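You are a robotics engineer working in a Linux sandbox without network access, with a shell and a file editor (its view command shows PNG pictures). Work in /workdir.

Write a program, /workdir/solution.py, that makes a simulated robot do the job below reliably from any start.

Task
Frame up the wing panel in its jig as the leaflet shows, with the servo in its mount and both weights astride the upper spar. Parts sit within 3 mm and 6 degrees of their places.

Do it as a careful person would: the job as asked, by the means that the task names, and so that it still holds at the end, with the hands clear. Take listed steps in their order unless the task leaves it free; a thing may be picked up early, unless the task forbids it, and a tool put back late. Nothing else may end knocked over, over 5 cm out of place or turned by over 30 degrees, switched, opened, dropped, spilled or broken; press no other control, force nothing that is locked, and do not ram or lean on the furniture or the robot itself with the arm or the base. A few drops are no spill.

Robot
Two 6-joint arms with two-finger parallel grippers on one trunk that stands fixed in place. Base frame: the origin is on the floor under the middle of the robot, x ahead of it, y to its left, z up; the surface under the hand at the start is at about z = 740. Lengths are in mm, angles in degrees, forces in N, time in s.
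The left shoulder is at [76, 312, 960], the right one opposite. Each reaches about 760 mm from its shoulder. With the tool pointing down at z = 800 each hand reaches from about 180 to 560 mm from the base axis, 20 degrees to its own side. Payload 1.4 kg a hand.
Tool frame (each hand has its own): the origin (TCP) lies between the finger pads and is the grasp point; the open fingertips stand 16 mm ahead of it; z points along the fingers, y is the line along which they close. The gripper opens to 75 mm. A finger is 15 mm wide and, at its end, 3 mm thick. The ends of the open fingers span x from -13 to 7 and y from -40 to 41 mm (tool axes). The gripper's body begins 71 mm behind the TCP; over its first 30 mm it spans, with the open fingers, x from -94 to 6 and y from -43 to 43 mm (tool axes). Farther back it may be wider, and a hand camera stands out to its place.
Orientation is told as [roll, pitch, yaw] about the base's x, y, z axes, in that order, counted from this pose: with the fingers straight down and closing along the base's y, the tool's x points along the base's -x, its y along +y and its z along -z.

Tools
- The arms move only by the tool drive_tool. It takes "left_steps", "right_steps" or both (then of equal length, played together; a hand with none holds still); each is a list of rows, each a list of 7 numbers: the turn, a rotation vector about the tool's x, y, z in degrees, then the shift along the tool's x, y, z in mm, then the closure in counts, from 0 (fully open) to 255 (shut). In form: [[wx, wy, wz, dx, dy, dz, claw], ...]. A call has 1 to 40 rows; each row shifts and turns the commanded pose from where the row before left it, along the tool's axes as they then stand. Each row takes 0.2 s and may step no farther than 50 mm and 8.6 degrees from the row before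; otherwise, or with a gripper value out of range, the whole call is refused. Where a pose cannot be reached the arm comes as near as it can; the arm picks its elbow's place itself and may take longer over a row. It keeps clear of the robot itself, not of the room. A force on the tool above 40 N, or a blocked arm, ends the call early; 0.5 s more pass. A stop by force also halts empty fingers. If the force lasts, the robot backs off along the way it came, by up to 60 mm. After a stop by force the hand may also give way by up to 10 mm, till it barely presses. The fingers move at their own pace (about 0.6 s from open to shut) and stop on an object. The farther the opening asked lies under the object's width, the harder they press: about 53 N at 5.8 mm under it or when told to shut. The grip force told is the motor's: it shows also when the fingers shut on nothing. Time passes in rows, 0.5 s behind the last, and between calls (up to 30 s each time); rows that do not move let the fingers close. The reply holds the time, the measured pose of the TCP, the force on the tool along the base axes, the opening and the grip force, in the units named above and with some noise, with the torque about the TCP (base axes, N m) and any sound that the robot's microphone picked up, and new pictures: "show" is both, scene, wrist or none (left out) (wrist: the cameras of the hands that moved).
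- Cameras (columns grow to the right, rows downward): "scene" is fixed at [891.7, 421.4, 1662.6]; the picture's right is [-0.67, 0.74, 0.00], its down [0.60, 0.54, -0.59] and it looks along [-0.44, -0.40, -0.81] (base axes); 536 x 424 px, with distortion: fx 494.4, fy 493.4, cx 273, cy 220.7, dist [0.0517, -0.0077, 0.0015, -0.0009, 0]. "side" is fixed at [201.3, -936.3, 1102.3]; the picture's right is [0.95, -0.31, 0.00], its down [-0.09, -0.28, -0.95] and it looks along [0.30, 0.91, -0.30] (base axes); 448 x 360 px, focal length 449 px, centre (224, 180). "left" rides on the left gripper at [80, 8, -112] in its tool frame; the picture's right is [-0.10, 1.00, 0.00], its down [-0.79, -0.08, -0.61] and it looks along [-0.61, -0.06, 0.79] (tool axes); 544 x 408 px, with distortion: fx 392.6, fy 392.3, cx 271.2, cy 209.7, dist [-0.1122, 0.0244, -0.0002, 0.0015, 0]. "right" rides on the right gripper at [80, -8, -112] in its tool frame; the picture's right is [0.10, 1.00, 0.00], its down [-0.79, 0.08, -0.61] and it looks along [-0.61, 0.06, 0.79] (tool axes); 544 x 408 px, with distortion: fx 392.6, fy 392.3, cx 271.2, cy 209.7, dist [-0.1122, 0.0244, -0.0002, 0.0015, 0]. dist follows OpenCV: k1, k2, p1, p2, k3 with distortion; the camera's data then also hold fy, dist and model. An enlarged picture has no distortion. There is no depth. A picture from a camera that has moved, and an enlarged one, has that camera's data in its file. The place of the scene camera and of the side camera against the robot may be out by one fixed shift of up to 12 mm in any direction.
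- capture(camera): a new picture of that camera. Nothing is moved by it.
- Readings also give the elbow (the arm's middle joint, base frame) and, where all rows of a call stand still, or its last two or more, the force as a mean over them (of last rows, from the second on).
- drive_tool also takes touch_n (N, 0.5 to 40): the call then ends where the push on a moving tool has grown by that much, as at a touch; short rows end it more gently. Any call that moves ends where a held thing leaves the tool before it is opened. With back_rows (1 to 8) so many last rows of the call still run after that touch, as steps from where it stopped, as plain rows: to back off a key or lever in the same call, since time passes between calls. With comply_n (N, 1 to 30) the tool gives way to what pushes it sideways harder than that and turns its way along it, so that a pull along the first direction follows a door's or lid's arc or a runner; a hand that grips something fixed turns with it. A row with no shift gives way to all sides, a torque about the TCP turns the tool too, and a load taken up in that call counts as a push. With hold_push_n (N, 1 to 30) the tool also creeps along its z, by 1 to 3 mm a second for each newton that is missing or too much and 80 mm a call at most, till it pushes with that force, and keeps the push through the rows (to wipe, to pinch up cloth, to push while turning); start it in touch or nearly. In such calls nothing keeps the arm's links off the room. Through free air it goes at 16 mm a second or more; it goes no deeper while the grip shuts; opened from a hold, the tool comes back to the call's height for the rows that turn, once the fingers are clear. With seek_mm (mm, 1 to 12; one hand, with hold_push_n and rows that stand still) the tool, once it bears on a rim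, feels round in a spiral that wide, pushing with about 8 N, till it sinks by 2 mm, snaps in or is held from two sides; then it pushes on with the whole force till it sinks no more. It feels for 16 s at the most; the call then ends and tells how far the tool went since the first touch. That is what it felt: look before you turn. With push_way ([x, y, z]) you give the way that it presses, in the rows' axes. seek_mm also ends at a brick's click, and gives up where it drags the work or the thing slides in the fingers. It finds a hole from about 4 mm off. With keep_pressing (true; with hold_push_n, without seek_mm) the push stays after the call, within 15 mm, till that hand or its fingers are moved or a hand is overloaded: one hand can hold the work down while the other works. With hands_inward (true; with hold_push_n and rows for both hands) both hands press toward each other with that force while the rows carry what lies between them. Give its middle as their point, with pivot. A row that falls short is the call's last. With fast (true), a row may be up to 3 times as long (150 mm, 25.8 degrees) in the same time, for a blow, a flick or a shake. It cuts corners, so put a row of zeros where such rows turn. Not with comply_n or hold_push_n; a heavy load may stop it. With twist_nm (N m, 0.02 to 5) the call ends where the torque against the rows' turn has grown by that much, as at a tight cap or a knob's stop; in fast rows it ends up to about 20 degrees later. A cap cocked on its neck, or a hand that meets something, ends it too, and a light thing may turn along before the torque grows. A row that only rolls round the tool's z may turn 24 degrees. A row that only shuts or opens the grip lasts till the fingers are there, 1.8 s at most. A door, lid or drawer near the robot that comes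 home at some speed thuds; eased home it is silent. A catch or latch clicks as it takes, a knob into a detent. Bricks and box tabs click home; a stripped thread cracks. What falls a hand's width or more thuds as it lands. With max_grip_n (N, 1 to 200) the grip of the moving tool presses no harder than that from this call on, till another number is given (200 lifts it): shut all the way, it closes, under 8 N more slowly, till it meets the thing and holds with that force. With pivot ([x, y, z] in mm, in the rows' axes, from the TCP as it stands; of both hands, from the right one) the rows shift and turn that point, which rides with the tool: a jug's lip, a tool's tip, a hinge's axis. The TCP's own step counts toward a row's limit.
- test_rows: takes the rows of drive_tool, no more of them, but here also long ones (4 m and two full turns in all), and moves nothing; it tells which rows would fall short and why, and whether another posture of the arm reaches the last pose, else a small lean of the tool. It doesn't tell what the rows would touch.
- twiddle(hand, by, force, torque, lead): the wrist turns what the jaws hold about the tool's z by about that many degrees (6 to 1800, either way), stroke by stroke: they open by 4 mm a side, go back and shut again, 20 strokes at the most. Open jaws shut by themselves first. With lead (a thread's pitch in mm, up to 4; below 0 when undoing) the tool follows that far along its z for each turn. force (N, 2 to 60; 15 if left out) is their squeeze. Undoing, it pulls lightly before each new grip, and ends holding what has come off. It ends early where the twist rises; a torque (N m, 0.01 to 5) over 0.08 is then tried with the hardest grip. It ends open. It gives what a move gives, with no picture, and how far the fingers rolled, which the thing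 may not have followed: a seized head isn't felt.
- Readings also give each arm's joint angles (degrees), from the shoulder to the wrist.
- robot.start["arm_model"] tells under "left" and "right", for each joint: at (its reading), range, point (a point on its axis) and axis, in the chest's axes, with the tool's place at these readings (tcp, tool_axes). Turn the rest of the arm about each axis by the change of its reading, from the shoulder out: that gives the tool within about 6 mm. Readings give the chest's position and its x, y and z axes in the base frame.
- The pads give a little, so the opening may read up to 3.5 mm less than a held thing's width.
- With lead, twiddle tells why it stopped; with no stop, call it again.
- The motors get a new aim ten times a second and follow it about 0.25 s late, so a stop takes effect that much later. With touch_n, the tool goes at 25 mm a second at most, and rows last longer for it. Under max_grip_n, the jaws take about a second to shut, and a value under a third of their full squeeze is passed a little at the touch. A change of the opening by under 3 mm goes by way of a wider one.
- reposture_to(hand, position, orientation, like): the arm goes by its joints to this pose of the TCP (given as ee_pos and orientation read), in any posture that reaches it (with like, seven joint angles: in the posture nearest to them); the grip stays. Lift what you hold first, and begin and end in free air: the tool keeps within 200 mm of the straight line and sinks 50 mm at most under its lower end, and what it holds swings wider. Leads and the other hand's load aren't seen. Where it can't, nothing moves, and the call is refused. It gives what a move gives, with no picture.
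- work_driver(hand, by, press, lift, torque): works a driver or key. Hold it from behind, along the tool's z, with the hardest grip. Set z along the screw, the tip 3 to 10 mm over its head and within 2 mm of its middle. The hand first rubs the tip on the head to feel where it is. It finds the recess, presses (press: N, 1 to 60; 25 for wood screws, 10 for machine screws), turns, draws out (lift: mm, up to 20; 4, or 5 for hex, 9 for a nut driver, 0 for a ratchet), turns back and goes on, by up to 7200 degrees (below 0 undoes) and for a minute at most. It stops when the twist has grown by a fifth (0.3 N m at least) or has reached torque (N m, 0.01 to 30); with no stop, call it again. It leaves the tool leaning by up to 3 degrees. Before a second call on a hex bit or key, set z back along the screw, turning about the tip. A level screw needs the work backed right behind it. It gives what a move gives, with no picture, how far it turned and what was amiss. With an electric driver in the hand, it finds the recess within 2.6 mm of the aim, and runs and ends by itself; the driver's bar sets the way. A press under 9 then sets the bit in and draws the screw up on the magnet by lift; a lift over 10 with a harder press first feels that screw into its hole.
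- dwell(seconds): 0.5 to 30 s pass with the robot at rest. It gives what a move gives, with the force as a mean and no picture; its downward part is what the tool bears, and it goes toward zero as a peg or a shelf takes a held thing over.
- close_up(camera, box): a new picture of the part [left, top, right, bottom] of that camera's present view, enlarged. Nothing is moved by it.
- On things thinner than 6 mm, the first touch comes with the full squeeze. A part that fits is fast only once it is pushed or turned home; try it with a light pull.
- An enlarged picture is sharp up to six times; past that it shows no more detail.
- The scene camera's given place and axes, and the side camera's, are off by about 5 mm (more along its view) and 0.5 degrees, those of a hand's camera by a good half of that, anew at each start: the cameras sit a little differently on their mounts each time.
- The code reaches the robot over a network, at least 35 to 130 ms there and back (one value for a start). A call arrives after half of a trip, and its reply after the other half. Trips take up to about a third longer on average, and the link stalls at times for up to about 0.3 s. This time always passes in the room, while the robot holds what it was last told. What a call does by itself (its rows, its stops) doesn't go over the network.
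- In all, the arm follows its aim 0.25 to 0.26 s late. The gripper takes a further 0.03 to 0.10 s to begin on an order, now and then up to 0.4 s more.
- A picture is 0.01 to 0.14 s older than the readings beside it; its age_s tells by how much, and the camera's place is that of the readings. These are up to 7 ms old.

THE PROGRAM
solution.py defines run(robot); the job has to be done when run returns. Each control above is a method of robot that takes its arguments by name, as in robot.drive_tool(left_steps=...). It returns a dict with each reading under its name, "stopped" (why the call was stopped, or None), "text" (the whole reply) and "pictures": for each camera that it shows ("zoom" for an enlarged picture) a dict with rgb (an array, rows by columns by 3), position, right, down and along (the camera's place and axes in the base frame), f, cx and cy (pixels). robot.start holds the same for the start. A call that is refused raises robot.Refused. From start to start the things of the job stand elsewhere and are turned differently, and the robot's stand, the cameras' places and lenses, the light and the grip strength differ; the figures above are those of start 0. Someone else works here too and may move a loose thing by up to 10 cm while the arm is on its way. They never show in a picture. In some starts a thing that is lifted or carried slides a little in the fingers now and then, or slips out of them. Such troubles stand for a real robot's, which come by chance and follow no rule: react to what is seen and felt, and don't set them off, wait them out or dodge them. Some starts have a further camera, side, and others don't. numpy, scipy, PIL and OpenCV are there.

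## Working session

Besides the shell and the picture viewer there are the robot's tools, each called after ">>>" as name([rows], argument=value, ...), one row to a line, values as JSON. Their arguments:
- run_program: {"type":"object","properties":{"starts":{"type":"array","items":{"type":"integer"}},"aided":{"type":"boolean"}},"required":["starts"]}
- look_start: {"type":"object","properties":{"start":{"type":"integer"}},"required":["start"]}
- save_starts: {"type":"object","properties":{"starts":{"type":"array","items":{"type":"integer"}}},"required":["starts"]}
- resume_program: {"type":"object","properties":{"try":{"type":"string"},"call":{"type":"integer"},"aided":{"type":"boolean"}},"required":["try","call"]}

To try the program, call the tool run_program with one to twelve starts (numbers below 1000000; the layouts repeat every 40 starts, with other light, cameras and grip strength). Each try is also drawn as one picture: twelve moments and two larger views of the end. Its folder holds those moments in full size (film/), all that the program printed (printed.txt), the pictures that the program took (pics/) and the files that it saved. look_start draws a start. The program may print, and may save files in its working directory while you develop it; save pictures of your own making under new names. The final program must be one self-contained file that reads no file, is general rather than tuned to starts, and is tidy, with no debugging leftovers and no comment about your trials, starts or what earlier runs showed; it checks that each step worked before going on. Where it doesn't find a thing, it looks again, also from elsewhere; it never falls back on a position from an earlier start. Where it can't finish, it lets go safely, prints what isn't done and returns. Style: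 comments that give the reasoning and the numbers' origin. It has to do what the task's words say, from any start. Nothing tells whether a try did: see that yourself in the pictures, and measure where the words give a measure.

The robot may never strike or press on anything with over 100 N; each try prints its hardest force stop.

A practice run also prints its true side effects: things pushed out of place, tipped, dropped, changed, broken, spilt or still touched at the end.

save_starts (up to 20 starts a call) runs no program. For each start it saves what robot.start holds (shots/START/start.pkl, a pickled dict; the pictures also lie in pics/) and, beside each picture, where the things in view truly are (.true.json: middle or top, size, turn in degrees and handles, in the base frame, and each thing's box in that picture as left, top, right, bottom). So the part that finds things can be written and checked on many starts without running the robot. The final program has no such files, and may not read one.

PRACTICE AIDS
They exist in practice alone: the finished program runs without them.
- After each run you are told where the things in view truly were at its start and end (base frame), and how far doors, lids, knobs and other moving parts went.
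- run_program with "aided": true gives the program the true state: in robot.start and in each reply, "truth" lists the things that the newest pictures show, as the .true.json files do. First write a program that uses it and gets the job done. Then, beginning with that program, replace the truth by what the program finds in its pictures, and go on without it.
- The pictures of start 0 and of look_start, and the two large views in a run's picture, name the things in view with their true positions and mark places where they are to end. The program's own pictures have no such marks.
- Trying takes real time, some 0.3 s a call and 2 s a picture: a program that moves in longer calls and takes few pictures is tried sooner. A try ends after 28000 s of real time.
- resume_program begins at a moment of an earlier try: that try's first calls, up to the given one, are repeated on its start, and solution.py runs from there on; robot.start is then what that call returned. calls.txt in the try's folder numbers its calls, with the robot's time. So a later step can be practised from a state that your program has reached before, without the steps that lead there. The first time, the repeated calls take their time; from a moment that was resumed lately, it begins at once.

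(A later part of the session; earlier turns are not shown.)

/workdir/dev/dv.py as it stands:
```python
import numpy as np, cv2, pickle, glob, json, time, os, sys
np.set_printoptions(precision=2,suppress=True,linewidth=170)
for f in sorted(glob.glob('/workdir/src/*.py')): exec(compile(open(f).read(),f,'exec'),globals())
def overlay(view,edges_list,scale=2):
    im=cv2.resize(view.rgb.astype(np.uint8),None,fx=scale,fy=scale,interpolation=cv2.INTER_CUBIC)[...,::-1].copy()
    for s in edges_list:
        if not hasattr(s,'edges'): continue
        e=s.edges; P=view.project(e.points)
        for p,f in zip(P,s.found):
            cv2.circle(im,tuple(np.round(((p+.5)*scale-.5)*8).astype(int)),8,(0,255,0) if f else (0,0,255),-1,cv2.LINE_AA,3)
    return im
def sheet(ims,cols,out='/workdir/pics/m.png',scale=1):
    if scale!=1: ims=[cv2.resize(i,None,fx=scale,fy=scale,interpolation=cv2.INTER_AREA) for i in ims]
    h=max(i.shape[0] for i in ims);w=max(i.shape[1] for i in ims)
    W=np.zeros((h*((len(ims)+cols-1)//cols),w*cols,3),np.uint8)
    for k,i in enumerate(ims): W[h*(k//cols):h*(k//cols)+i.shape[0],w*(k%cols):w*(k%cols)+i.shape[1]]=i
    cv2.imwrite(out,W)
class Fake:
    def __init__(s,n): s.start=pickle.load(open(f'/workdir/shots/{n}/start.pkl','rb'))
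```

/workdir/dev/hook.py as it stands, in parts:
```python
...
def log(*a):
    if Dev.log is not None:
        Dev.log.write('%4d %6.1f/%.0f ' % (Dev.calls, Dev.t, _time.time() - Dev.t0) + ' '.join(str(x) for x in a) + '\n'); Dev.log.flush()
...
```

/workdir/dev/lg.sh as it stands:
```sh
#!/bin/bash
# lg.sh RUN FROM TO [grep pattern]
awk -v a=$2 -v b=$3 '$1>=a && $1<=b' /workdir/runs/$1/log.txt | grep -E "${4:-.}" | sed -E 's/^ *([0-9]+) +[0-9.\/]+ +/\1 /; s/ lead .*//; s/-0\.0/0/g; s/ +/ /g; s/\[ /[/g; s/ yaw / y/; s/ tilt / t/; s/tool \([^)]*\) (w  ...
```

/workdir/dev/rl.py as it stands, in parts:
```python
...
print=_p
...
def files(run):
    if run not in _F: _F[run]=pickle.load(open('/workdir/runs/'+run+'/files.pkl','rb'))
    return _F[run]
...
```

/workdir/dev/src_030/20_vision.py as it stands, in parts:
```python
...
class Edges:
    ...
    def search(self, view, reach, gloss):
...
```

```bash
cd /workdir; cat dev/rl.py; cat > dev/rel.py <<'E'
import pickle,glob,sys,re,numpy as np
for d in sorted(glob.glob('runs/0[23]*_start*')):
    if int(d.split('/')[1][:3])<27: continue
    try: F=pickle.load(open(d+'/files.pkl','rb'))
    except Exception as e: continue
    R={c:(n,k,r) for c,n,k,r in F['replies']}
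    L=open(d+'/log.txt').read().split('\n')
    kind=''
    for l in L:
        m=re.search(r'PLAN (\w+ ?\w*) (left|right)',l)
        if m: kind=m.group(1)
        if 'LET_GO' in l:
            c=int(l.split()[0])+1
            out=[]
            for j in range(c,c+3):
                if j not in R or R[j][0]!='drive_tool': break
                n,k,r=R[j]; s='left' if 'left_steps' in k else 'right'
                claw=k[s+'_steps'][-1][6]; want=np.interp(claw,(0,80,160,215,255),(75,51.1,28,12.3,0))
                out.append((len(k[s+'_steps']),round(want,1),r[s+'_gripper_width'],r[s+'_grip_force']))
            if out and (abs(out[0][1]-out[0][2])>1. or out[0][3]>2): print(d[5:],c,kind,out)
E
python3 dev/rel.py | head -70; python3 dev/rel.py | wc -l
```

```text
exec(open('/workdir/dev/dv.py').read())
STOP_AT=99;RESUME=''
_p=print
exec(compile(open('/workdir/dev/hook.py').read(),'hook','exec'),globals())
print=_p
np.set_printoptions(precision=2,suppress=True,linewidth=190)
_F={}
def files(run):
    if run not in _F: _F[run]=pickle.load(open('/workdir/runs/'+run+'/files.pkl','rb'))
    return _F[run]
def snap(run,c):
    d=pickle.loads(files(run)['%04d.snap'%c]); job=restore(d['job'],None); p=d['picture']; p['rgb']=cv2.imdecode(np.frombuffer(p['rgb'],np.uint8),1)
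    shot=Shot.__new__(Shot); shot.arm=getattr(job,d['side']); shot.view=View(p); shot.refresh(); Dev.before=shot.T; Dev.truth=d['truth']; Dev.true_jig=files(run)['true_jig']; Dev.tracks=[]
    return job,shot
def moves(run,side,state='step00.state'):
    """(call, rows of joint aims, q before, q after)"""
    F=files(run); k=sorted(k for k in F if k.endswith('.state'))[0]; job=restore(F[k],None); arm=getattr(job,side); first=Dev.calls; T=arm.aim; q=arm.q; a=arm.aimed; out=[]
    for c,name,k,r in F['replies']:
        if c>first and name=='drive_tool' and side+'_steps' in k:
            aims=[a]
            for row in k[side+'_steps']:
                T=T@from_twist(np.r_[np.array(row[:3])*DEG,row[3:6]]); a=arm.chain.solve(T,a)[0]; aims.append(a)
            read=at(*r[side+'_ee_pos'],*r[side+'_orientation'])@pose(TOOL_DOWN); q1=arm.chain.solve(read,np.array(r[side+'_joint angles'])[JOINTS])[0]
            out.append((c,np.array(aims),q,q1)); q=q1
    return out
027_start81 63 brown rib [(3, np.float64(8.9), 7.8, 0.2), (8, np.float64(8.9), 7.8, 0.0)]
027_start82 148 balsa rib [(3, np.float64(8.9), 7.7, 0.1), (8, np.float64(8.9), 7.8, 0.2)]
027_start90 266 brown rib [(3, np.float64(8.9), 7.8, 0.1), (8, np.float64(8.9), 7.8, 0.0)]
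027_start90 451 brown rib [(3, np.float64(8.9), 10.2, 0.0), (8, np.float64(8.9), 7.6, 0.1)]
027_start90 563 brown rib [(3, np.float64(8.9), 7.7, 0.1), (8, np.float64(8.9), 7.7, 0.1)]
027_start93 60 brown rib [(3, np.float64(8.9), 10.2, 0.0), (8, np.float64(8.9), 8.6, 0.1)]
030_start120 59 brown rib [(3, np.float64(8.9), 10.6, 0.1), (8, np.float64(8.9), 9.3, 0.1)]
030_start120 103 brown rib [(3, np.float64(8.9), 7.8, 0.1), (8, np.float64(8.9), 7.8, 0.0)]
030_start120 193 balsa rib [(3, np.float64(8.9), 11.1, 0.0), (3, np.float64(17.2), 16.6, 0.0), (8, np.float64(17.2), 16.6, 0.1)]
030_start125 143 balsa rib [(3, np.float64(8.9), 7.8, 0.0), (8, np.float64(8.9), 7.8, 0.0)]
030_start126 143 balsa rib [(3, np.float64(8.9), 7.8, 0.1), (8, np.float64(8.9), 8.1, 0.0)]
030_start130 59 brown rib [(3, np.float64(8.9), 7.5, 0.2), (8, np.float64(8.9), 7.5, 0.0)]
030_start130 135 balsa rib [(3, np.float64(8.9), 7.7, 0.1), (8, np.float64(8.9), 7.7, 0.0)]
030_start132 137 balsa rib [(3, np.float64(8.9), 7.8, 0.0), (8, np.float64(8.9), 7.9, 0.0)]
030_start132 415 mount [(3, np.float64(37.0), 39.2, 0.1), (3, np.float64(45.3), 43.3, 0.1), (8, np.float64(45.3), 43.1, 0.2)]
15
```

```bash
cd /workdir; dev/lg.sh 030_start130 535 640 'PRINT|PLAN|STEP|STOP|TEXT|test|held|locate|ident|RECOV|GIVE|miss' | head -70
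```

```text
535 play l 3 w 25.9 F [0.3 -0.4 -1.5] held (-24.5 94.5 32.3|0.2 0.1 -180.0)
537 play l 15 w 25.9 F [-1.7 1.9 4.2] held (-23.6 93.5 26.2|0.3 0.5 179.8)
540 play l 26 w 25.9 F [-2.7 2.9 2.8] held (-26.9 97.7 18.0|-0.6 -0.5 179.8)
543 play l 13 w 25.9 F [-0.8 0.9 -3.5] held (-24.2 96.6 28.0|0 0.1 -179.8)
544 play l 3 w 25.9 F [-0.4 0.1 -1.9] held (-24.8 96.1 27.9|-0.1 0.2 -179.9)
544 miss 3.3 F 1.9
546 play l 8 w 25.9 F [0.5 -1.3 -0.6] held (-24.1 94.9 31.5|0.1 0.1 -179.7)
547 play l 3 w 25.9 F [-0.4 -0.1 -2.1] held (-24.1 94.9 31.5|0.1 0.1 -179.7)
548 play l 6 w 25.9 F [-1.1 -0.5 -1.2] held (-25.2 94.7 31.1|0.0 0 179.8)
549 play l 3 w 25.9 F [0.5 0.7 -0.9] held (-25.2 94.7 31.1|0.0 0 179.8)
550 play l 15 w 25.9 F [-4.7 3.7 1.7] held (-26.0 94.3 17.3|0.0 -0.2 180.0)
554 miss 3.1 F 1.6
555 locate r weight T 0.94 76 [71|70] (-25.3 94.8 17.7|-0.9 0.6 -178.3) 
555 STEP 18 weight by the tip pics 250
555 PLAN weight right tip [-0. -2.7 13.7] from (-221.1 28.6 5.0|-0.2 24.8 21.9) to (-150.0 19.7 16.9|0.0 25.0 90.0) cost 7.2 final False open 52 52
558 test right hand would fall short: row 23 (row 23: the arm would meet the robot's body; short by 16.0 mm and 0.0 degrees; another posture of the arm reaches the last pose)
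558 PRINT the right arm would come too near the robot itself
558 RECOVER
558 PLAN weight right tip [-0. -2.7 13.7] from (-221.1 28.6 5.0|-0.2 24.8 21.9) to (-150.0 19.7 16.9|0.0 25.0 90.0) cost 11.2 final False open 52 52
559 test right hand would fall short: row 23 (row 23: the arm would meet the robot's body; short by 16.0 mm and 0.0 degrees; another posture of the arm reaches the last pose)
559 PRINT the right arm would come too near the robot itself
559 RECOVER
559 PLAN weight right tip [-0. -2.7 13.7] from (-221.1 28.6 5.0|-0.2 24.8 21.9) to (-150.0 19.7 16.9|0.0 25.0 90.0) cost 15.2 final False open 52 52
560 test right hand would fall short: row 23 (row 23: the arm would meet the robot's body; short by 16.0 mm and 0.0 degrees; another posture of the arm reaches the last pose)
560 PRINT the right arm would come too near the robot itself
560 RECOVER
560 PLAN weight right tip [-0. -2.7 13.7] from (-221.1 28.6 5.0|-0.2 24.8 21.9) to (-150.0 19.7 16.9|0.0 25.0 90.0) cost 19.2 final False open 52 52
561 test right hand would fall short: row 23 (row 23: the arm would meet the robot's body; short by 16.0 mm and 0.0 degrees; another posture of the arm reaches the last pose)
561 PRINT the right arm would come too near the robot itself
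561 RECOVER
561 PLAN weight right tip [-0. -2.7 13.7] from (-221.1 28.6 5.0|-0.2 24.8 21.9) to (-150.0 19.7 16.9|0.0 25.0 90.0) cost 23.2 final False open 52 52
562 test right hand would fall short: row 23 (row 23: the arm would meet the robot's body; short by 16.0 mm and 0.0 degrees; another posture of the arm reaches the last pose)
562 PRINT the right arm would come too near the robot itself
562 RECOVER
562 PLAN weight right tip [-0. -2.7 13.7] from (-221.1 28.6 5.0|-0.2 24.8 21.9) to (-150.0 19.7 16.9|0.0 25.0 90.0) cost 27.2 final False open 52 52
563 test right hand would fall short: row 23 (row 23: the arm would meet the robot's body; short by 16.0 mm and 0.0 degrees; another posture of the arm reaches the last pose)
563 PRINT the right arm would come too near the robot itself
563 RECOVER
563 PRINT the weight would not go in
564 locate r leading edge T 0.97 166 [160|133] (-81.9 1.1 0.5|0.0 0.9 0.0) TRUE [-82. 1. 6.] y-90.0 t0 off [-0.2 -0.1 -0.8]
565 locate r trailing edge T 0.96 82 [79|82] (88.6 0 0.0|0 -0.6 0.0) TRUE [89. -1. 4.] y-90.0 t0 off [0.5 -1. 0.1]
566 locate r carbon spar T 0.64 133 [57|52] (-55.4 -0.1 17.1|0 0 -0.1) TRUE [-55. 1. 20.] y90.0 t0 off [0.4 1.1 -0.1]
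567 locate r carbon spar T 0.73 77 [48|51] (31.7 -0.1 13.6|0.0 -0.1 -0.1) TRUE [32. 0. 17.] y90.0 t0 off [0.3 0.1 0.4]
568 locate r servo False 0.77 27 [19|24] (4.0 -19.0 5.4|-0.2 -0.7 0.3) TRUE [4. -18. 15.] y90.0 t0 off [0.2 0.9 -3.8]
571 locate r servo T 0.88 78 [67|46] (3.9 -18.0 5.2|0.7 -0.6 0.2) TRUE [4. -18. 15.] y90.0 t0 off [0.3 0.2 -3.6]
572 locate l weight T 0.99 87 [86|88] (-25.7 95.1 17.8|-0.2 0.3 0.6) 
572 STEP 18 weight by the tip pics 258
572 PLAN weight right tip [-0. -2.7 13.7] from (-221.1 28.6 5.0|-0.2 24.8 21.9) to (-150.0 -10.3 16.9|0.0 25.0 90.0) cost 31.3 final False open 52 52
573 test every row is in reach
575 locate r weight T 0.98 57 [56|54] (-213.2 31.9 -13.8|-91.7 -1.8 111.6) 
576 test every row is in reach
578 locate r weight T 0.96 67 [64|62] (-213.1 31.2 -13.5|-89.2 0.7 111.3) 
580 STOPPED stopped in row 18 (right hand): the held thing left the tool; the commanded pose is now the measured one
580 PRINT the right arm stopped short: stopped in row 18 (right hand): the held thing left the tool; the commanded pose is now the measured one
580 RECOVER
580 PRINT the weight has left the fingers
582 miss 3.3 F 1.6
585 identify weight margin False 1 0 0.00 0 None 
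587 identify weight margin False 2 0 0.00 0 None 
590 identify weight margin False 1 10 0.92 102 (-225.7 3.7 -25.9|0.2 0.1 98.7) 
591 test every row is in reach
594 identify weight margin T 2 20 0.93 112 (-224.7 2.9 -25.9|0.0 -0.2 98.7) 
594 PLAN weight right tip [0. 1.3 12.3] from (-220.6 3.4 1.5|0.2 25.0 8.8) to (-25.0 -137.1 45.4|0.0 25.0 -90.0) cost 5.1 final T open 52 52
595 test every row is in reach
597 locate r weight T 0.93 38 [35|32] (-224.1 4.8 -25.8|-0.4 -1.3 97.9) 
598 test every row is in reach
600 locate r weight T 0.86 62 [52|54] (-223.9 3.9 -25.9|0.8 0.1 98.3) 
603 play r 45 w 35.8 F [-0.2 -1.1 -1.8] held (-25.1 -133.9 42.5|0.2 0.1 -0.3)
604 play r 3 w 35.8 F [0. -0.7 -0.7] held (-25.1 -133.6 42.5|0.2 0.1 -0.3)
607 play r 7 w 35.8 F [2.4 -0.3 -1.5] held (-24.5 -133.3 31.5|0.1 0 0)
```

```bash
cd /workdir; cat dev/ov.py; python3 dev/ov.py 030_start132 414r 418r 419r 422r
```

```text
"""ov.py RUN call [call...]  -> pics/m.png with the overlays (or raw pictures) of these calls"""
import sys, pickle, cv2, numpy as np, glob
d='/workdir/runs/'+sys.argv[1]; F=pickle.load(open(d+'/files.pkl','rb')); ims=[]
for c in sys.argv[2:]:
    raw=c.endswith('r'); c=int(c.rstrip('r'))
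    k=[] if raw else [k for k in F if k.startswith('%04d_'%c)]
    if k: ims.append(cv2.imdecode(np.frombuffer(F[k[-1]],np.uint8),1))
    else:
        im=cv2.imdecode(np.frombuffer(pickle.loads(F['%04d.snap'%c])['picture']['rgb'],np.uint8),1)[...,::-1]
        im=cv2.resize(im,None,fx=1.5,fy=1.5,interpolation=cv2.INTER_CUBIC); cv2.putText(im,str(c),(5,22),0,.7,(0,255,255),2); ims.append(im)
cols=1 if len(ims)==1 else 2 if len(ims)<=4 else 3
if len(ims)>4: ims=[cv2.resize(i,None,fx=2/3,fy=2/3,interpolation=cv2.INTER_AREA) for i in ims]
h=max(i.shape[0] for i in ims);w=max(i.shape[1] for i in ims)
W=np.zeros((h*((len(ims)+cols-1)//cols),w*cols,3),np.uint8)
for k,i in enumerate(ims): W[h*(k//cols):h*(k//cols)+i.shape[0],w*(k%cols):w*(k%cols)+i.shape[1]]=i
cv2.imwrite('/workdir/pics/m.png',W)
```

View /workdir/pics/m.png

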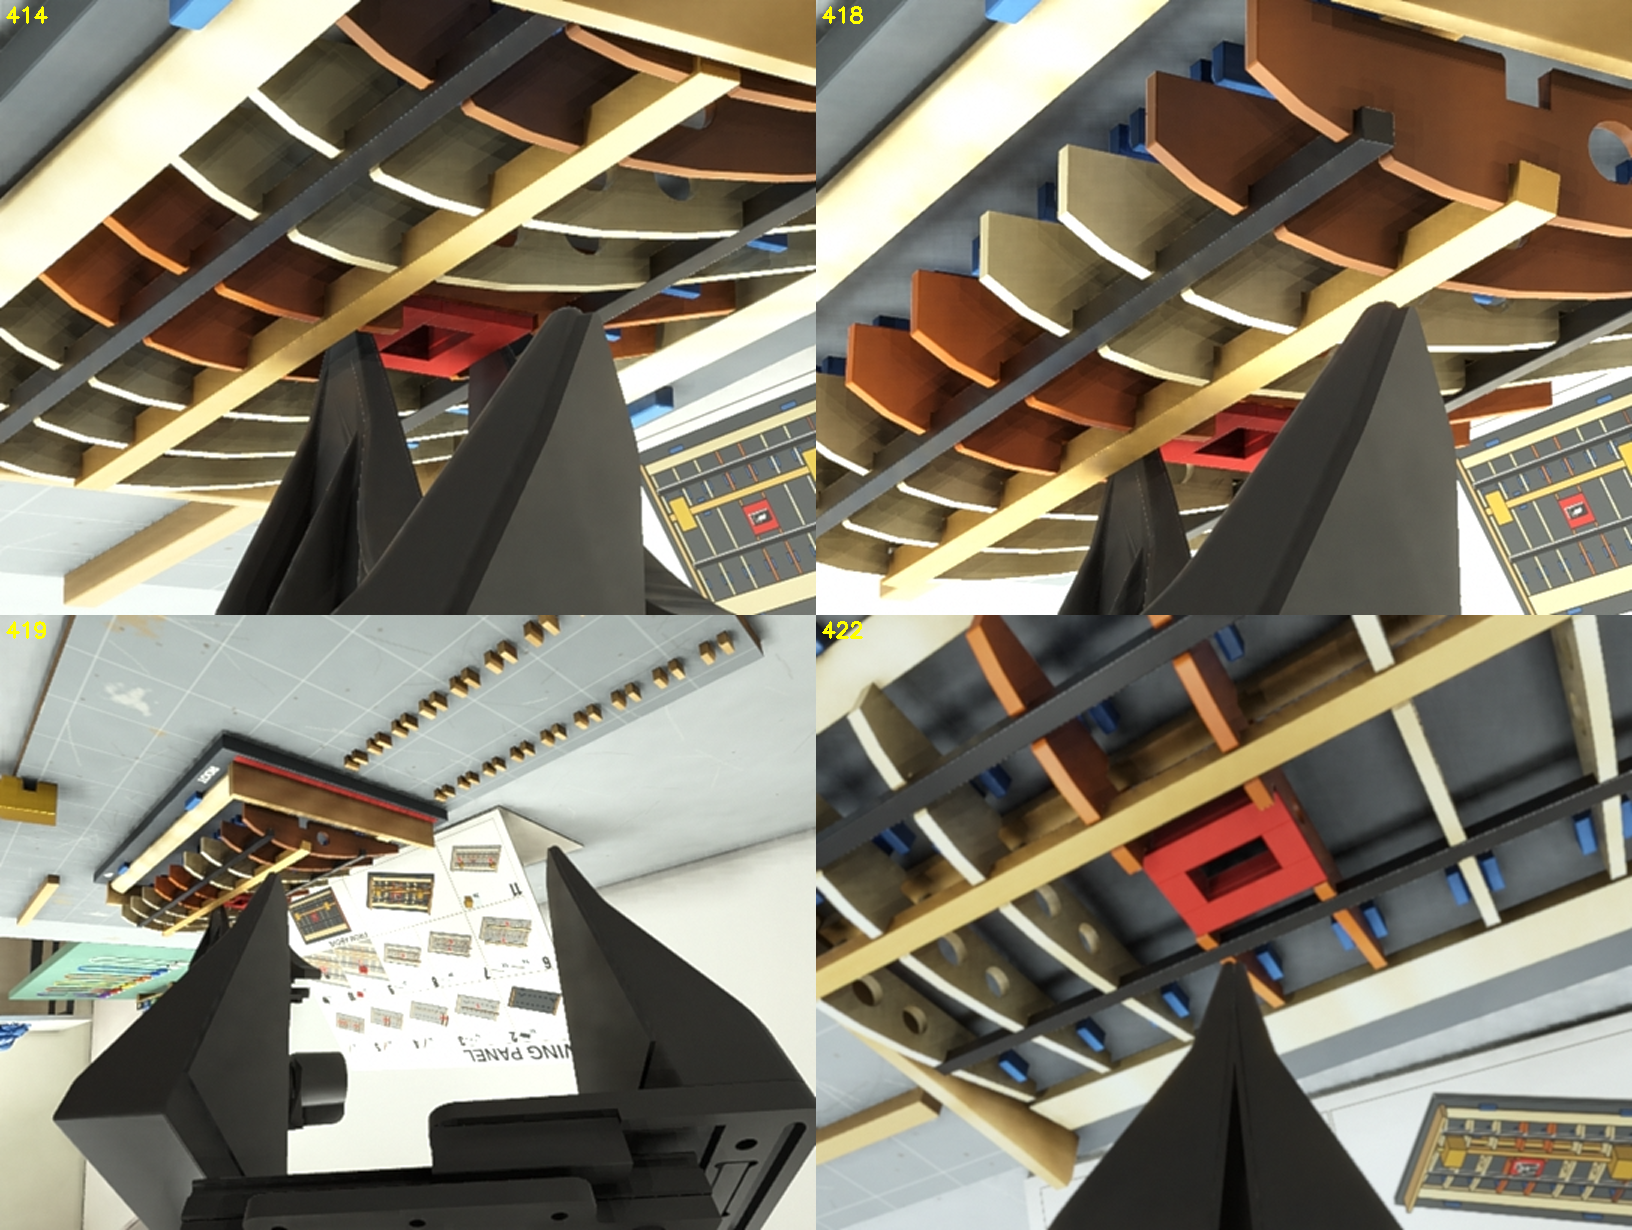

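```bash
cd /workdir; dev/lg.sh 030_start130 572 690 'PRINT|PLAN|STEP|STOP|TEXT|held|locate|ident|RECOV|GIVE|miss|load|play|is_home' | head -90
```

```text
572 locate l weight T 0.99 87 [86|88] (-25.7 95.1 17.8|-0.2 0.3 0.6) 
572 STEP 18 weight by the tip pics 258
572 PLAN weight right tip [-0. -2.7 13.7] from (-221.1 28.6 5.0|-0.2 24.8 21.9) to (-150.0 -10.3 16.9|0.0 25.0 90.0) cost 31.3 final False open 52 52
574 play r 29 tool (-220.4 29.2 28.3|-0.4 24.8 21.9) w 52.3 F [-0.5 0. 1.3] 
575 locate r weight T 0.98 57 [56|54] (-213.2 31.9 -13.8|-91.7 -1.8 111.6) 
577 play r 11 tool (-221.2 27.8 4.1|2.0 23.3 22.3) w 52.3 F [-1. 0.2 0.2] 
578 locate r weight T 0.96 67 [64|62] (-213.1 31.2 -13.5|-89.2 0.7 111.3) 
579 play r 3 tool (-220.3 27.7 3.7|2.0 23.2 22.2) w 36.2 F [-1.4 -0.8 0.9] 
580 STOPPED stopped in row 18 (right hand): the held thing left the tool; the commanded pose is now the measured one
580 PRINT the right arm stopped short: stopped in row 18 (right hand): the held thing left the tool; the commanded pose is now the measured one
580 RECOVER
580 PRINT the weight has left the fingers
581 play r 1 tool (-223.2 25.4 148.7|2.0 23.9 22.2) w 0.0 F [-0.1 0.1 0.4] 
582 play r 18 tool (-192.9 8.0 236.0|0.5 19.9 -30.0) w 0.0 F [1.4 0.7 -0.4] 
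582 miss 3.3 F 1.6
584 play r 29 tool (-155.1 -300.6 84.4|0.2 -9.9 -0.6) w 0.0 F [-0.1 0.2 0.1] 
585 identify weight margin False 1 0 0.00 0 None 
586 play r 26 tool (-141.0 -281.6 82.5|-0.2 -10.0 -75.1) w 0.0 F [0.6 -0.1 0.4] 
587 identify weight margin False 2 0 0.00 0 None 
588 play r 27 tool (-199.2 1.3 79.6|0 20.3 0) w 0.0 F [-0.7 -0.7 -0.4] 
590 identify weight margin False 1 10 0.92 102 (-225.7 3.7 -25.9|0.2 0.1 98.7) 
592 play r 20 tool (-197.7 -28.5 68.6|0.1 30.2 -50.1) w 0.0 F [1.4 1.2 0. ] 
594 identify weight margin T 2 20 0.93 112 (-224.7 2.9 -25.9|0.0 -0.2 98.7) 
594 PLAN weight right tip [0. 1.3 12.3] from (-220.6 3.4 1.5|0.2 25.0 8.8) to (-25.0 -137.1 45.4|0.0 25.0 -90.0) cost 5.1 final T open 52 52
596 play r 30 tool (-221.5 3.6 28.5|0.3 25.0 8.9) w 52.0 F [-3.4 -1.7 0.7] 
597 locate r weight T 0.93 38 [35|32] (-224.1 4.8 -25.8|-0.4 -1.3 97.9) 
599 play r 12 tool (-219.3 4.7 2.6|1.5 24.6 8.2) w 52.0 F [1.9 2. -1. ] 
600 locate r weight T 0.86 62 [52|54] (-223.9 3.9 -25.9|0.8 0.1 98.3) 
601 play r 3 tool (-220.1 4.2 2.0|1.5 24.5 8.4) w 35.8 F [1.1 1. 0.3] 
603 play r 45 w 35.8 F [-0.2 -1.1 -1.8] held (-25.1 -133.9 42.5|0.2 0.1 -0.3)
604 play r 3 w 35.8 F [0. -0.7 -0.7] held (-25.1 -133.6 42.5|0.2 0.1 -0.3)
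605 load own T 0.88 44 (-25.2 -134.1 45.1|1.0 0.0 -0.1) slid [0. 0.8 -0.1 1. 0.2 -2.4] 
606 load side T 0.65 48 [22|20] (-25.2 -135.4 42.4|-0.6 0.0 -0.1) slid [-1.6 -2.1 2.1] 
607 play r 7 w 35.8 F [2.4 -0.3 -1.5] held (-24.5 -133.3 31.5|0.1 0 0)
608 play r 3 w 35.8 F [0.3 0. -1.2] held (-24.8 -133.2 31.4|0.1 0.1 0)
609 load own T 0.84 43 (-25.3 -133.8 31.1|0.0 -0.7 0.0) slid [-0.6 -0. -0.5 -0. 0.1 0. ] 
610 play r 15 w 35.8 F [-3.1 -0.2 6.3] held (-23.7 -132.8 26.6|0.9 -0.6 -0.4)
611 load own T 0.88 42 (-24.5 -131.9 26.1|1.4 0.2 -0.5) slid [-0. 0.5 -0.1 0.3 -0.1 1.5] 
612 load side T 0.67 48 [24|23] (-24.5 -132.3 27.5|0.8 0.2 -0.5) slid [-0.7 0.3 -1.4] 
612 is_home -> False
613 play r 26 w 35.8 F [0.7 -1.3 6.7] held (-25.8 -132.4 27.4|1.6 0.0 -0.6)
614 load own T 0.84 41 (-25.7 -133.4 25.9|1.3 -0.4 -0.8) slid [-0.4 -0.2 -0.2 -0.6 -0. 1.7] 
615 load side T 0.64 47 [20|20] (-25.7 -133.8 27.6|1.0 -0.4 -0.8) slid [-0.3 0.4 -1.7] 
615 is_home -> False
616 play r 8 w 35.8 F [0.4 0.1 -0.6] held (-25.2 -133.2 31.6|0.0 0.1 -0.2)
617 play r 3 w 35.8 F [0.3 0.6 -2.1] held (-25.5 -133.2 31.6|0 0.1 -0.3)
618 load own T 0.80 33 (-25.2 -134.1 30.8|-0.2 0.1 -0.4) slid [-0.5 0. -0. -0. -0.1 0. ] 
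619 play r 7 w 35.8 F [0.6 -0.5 -1.7] held (-25.5 -133.7 32.0|0 0.1 -0.1)
620 play r 3 w 35.8 F [-0.6 0. -1.6] held (-25.6 -133.7 32.0|0 0.1 -0.1)
621 play r 15 w 35.8 F [-1.9 -1.7 5.1] held (-25.0 -131.0 26.7|1.1 -0.2 0)
622 load own T 0.69 25 (-25.7 -129.9 27.1|3.4 0.1 -0.3) slid [-0.3 2.2 0.3 0.8 -0.2 1. ] 
623 load side T 0.65 48 [22|20] (-25.7 -131.0 27.8|1.2 0.1 -0.3) slid [-2.2 -0.2 -0.8] 
623 is_home -> False
624 play r 26 w 35.8 F [0.5 -1.6 5.8] held (-23.9 -131.5 27.6|1.7 -0.4 -0.7)
625 load own T 0.78 28 (-24.0 -131.1 27.1|3.2 -0.4 -0.7) slid [-0.3 1.6 0.2 0.2 -0.2 0.9] 
626 load side T 0.66 49 [24|24] (-24.0 -132.5 27.7|0.8 -0.4 -0.7) slid [-2.4 -0.5 -1. ] 
626 is_home -> False
627 play r 8 w 35.8 F [-0.3 0.4 -1.3] held (-25.0 -133.1 31.2|0.1 -0.2 0.1)
628 play r 3 w 35.8 F [0.5 0. -1.3] held (-24.7 -133.2 31.2|0.1 -0.2 0.1)
629 load own T 0.78 28 (-24.4 -133.9 30.1|-0.1 -0.4 0.2) slid [-0.4 0. 0.2 0. -0.1 -0. ] 
630 play r 7 w 35.8 F [0.2 -1.1 -2.3] held (-25.4 -133.0 31.9|-0.3 -0.4 0.2)
631 play r 3 w 35.8 F [0.9 0. -1.7] held (-25.5 -133.0 31.9|-0.3 -0.4 0.2)
632 play r 15 w 35.8 F [-0.1 -2.5 5.7] held (-23.4 -131.2 26.8|1.0 -0.3 -0.4)
633 load own T 0.81 39 (-24.5 -132.3 27.2|-0.5 -0.2 -0.4) slid [-0.4 -1.6 0.2 -0.2 -0.2 0.4] 
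634 load side T 0.64 47 [20|20] (-24.5 -132.1 27.7|0.7 -0.2 -0.4) slid [1.2 0.2 -0.5] 
634 is_home -> False
635 play r 26 w 35.8 F [-0.8 -1.7 5.6] held (-24.7 -132.1 27.8|1.2 0 -0.7)
636 load own T 0.85 39 (-24.9 -132.6 26.8|0.2 0 -0.6) slid [-0.4 -1. 0.2 -0.4 -0.1 1. ] 
637 load side T 0.67 48 [24|24] (-24.9 -132.6 27.7|0.8 0 -0.6) slid [0.6 0.3 -0.9] 
637 is_home -> False
638 play r 8 w 35.8 F [0.4 -0.4 -1.8] held (-24.9 -132.9 31.6|-0.2 0.0 0.1)
639 play r 3 w 35.8 F [-0.4 -0.6 -1.3] held (-24.8 -133.0 31.2|-0.2 -0.1 0.1)
640 load own T 0.72 26 (-24.3 -133.7 30.4|-0.3 0 -0.1) slid [-0.4 0. 0.4 0. -0.2 0. ] 
641 play r 14 w 35.8 F [-0.1 -0.7 6.7] held (-23.3 -130.5 26.9|1.5 -0.6 -0.2)
642 load own T 0.80 37 (-24.0 -131.0 27.6|0.5 -0.4 -0.1) slid [-0.2 -1. 0.3 0.1 -0.2 0.2] 
643 load side T 0.66 49 [24|22] (-24.0 -130.9 27.8|1.4 -0.4 -0.1) slid [0.9 0.1 -0.3] 
643 is_home -> False
644 play r 26 w 35.8 F [0.3 -0.8 6.1] held (-24.2 -131.2 27.8|1.4 -0.3 -0.4)
645 load own T 0.83 38 (-24.1 -131.8 27.1|0.6 -0.4 -0.4) slid [-0.3 -0.8 0.2 -0.2 -0.2 0.6] 
646 load side T 0.66 49 [24|24] (-24.1 -131.9 27.7|0.8 -0.4 -0.4) slid [0.1 0.1 -0.6] 
646 is_home -> False
648 play r 41 w 35.8 F [0.1 -0.3 -1.1] held (-224.0 3.8 35.6|0.6 0.3 98.4)
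649 play r 3 w 35.8 F [0. -0.5 -1.3] held (-224.0 3.8 35.6|0.6 0.3 98.4)
650 load own T 0.89 33 (-224.5 4.1 35.6|0.4 -0.3 98.8) slid [-0.6 -0.2 -0.4 0.5 -0.1 -0.2] 
651 load side False 0.00 0 [-0|-0] (-224.5 4.1 35.6|0.4 -0.3 98.8) slid [0. 0. -0.] 
653 play r 26 w 35.8 F [0.6 0.1 -1.2] held (-224.0 4.2 -14.9|0.5 -0.1 98.1)
654 play r 3 w 35.8 F [0.3 -0.5 -1. ] held (-224.0 4.1 -14.9|0.5 -0.1 98.1)
655 load own T 0.81 30 (-223.7 4.2 -15.3|0.5 -0.3 98.0) slid [-0.7 0. -0.4 0. -0.1 0. ] 
656 play r 13 w 35.8 F [1.9 1.7 2.8] held (-224.5 3.3 -25.0|0.9 0.1 98.6)
657 play r 3 tool (-220.9 2.9 2.3|-1.2 28.8 7.9) w 51.7 F [-0.7 0.8 0.4] 
```

```bash
cd /workdir; python3 dev/ov.py 030_start130 590 594 600 605 612 615r
```

```text
(no output)
```

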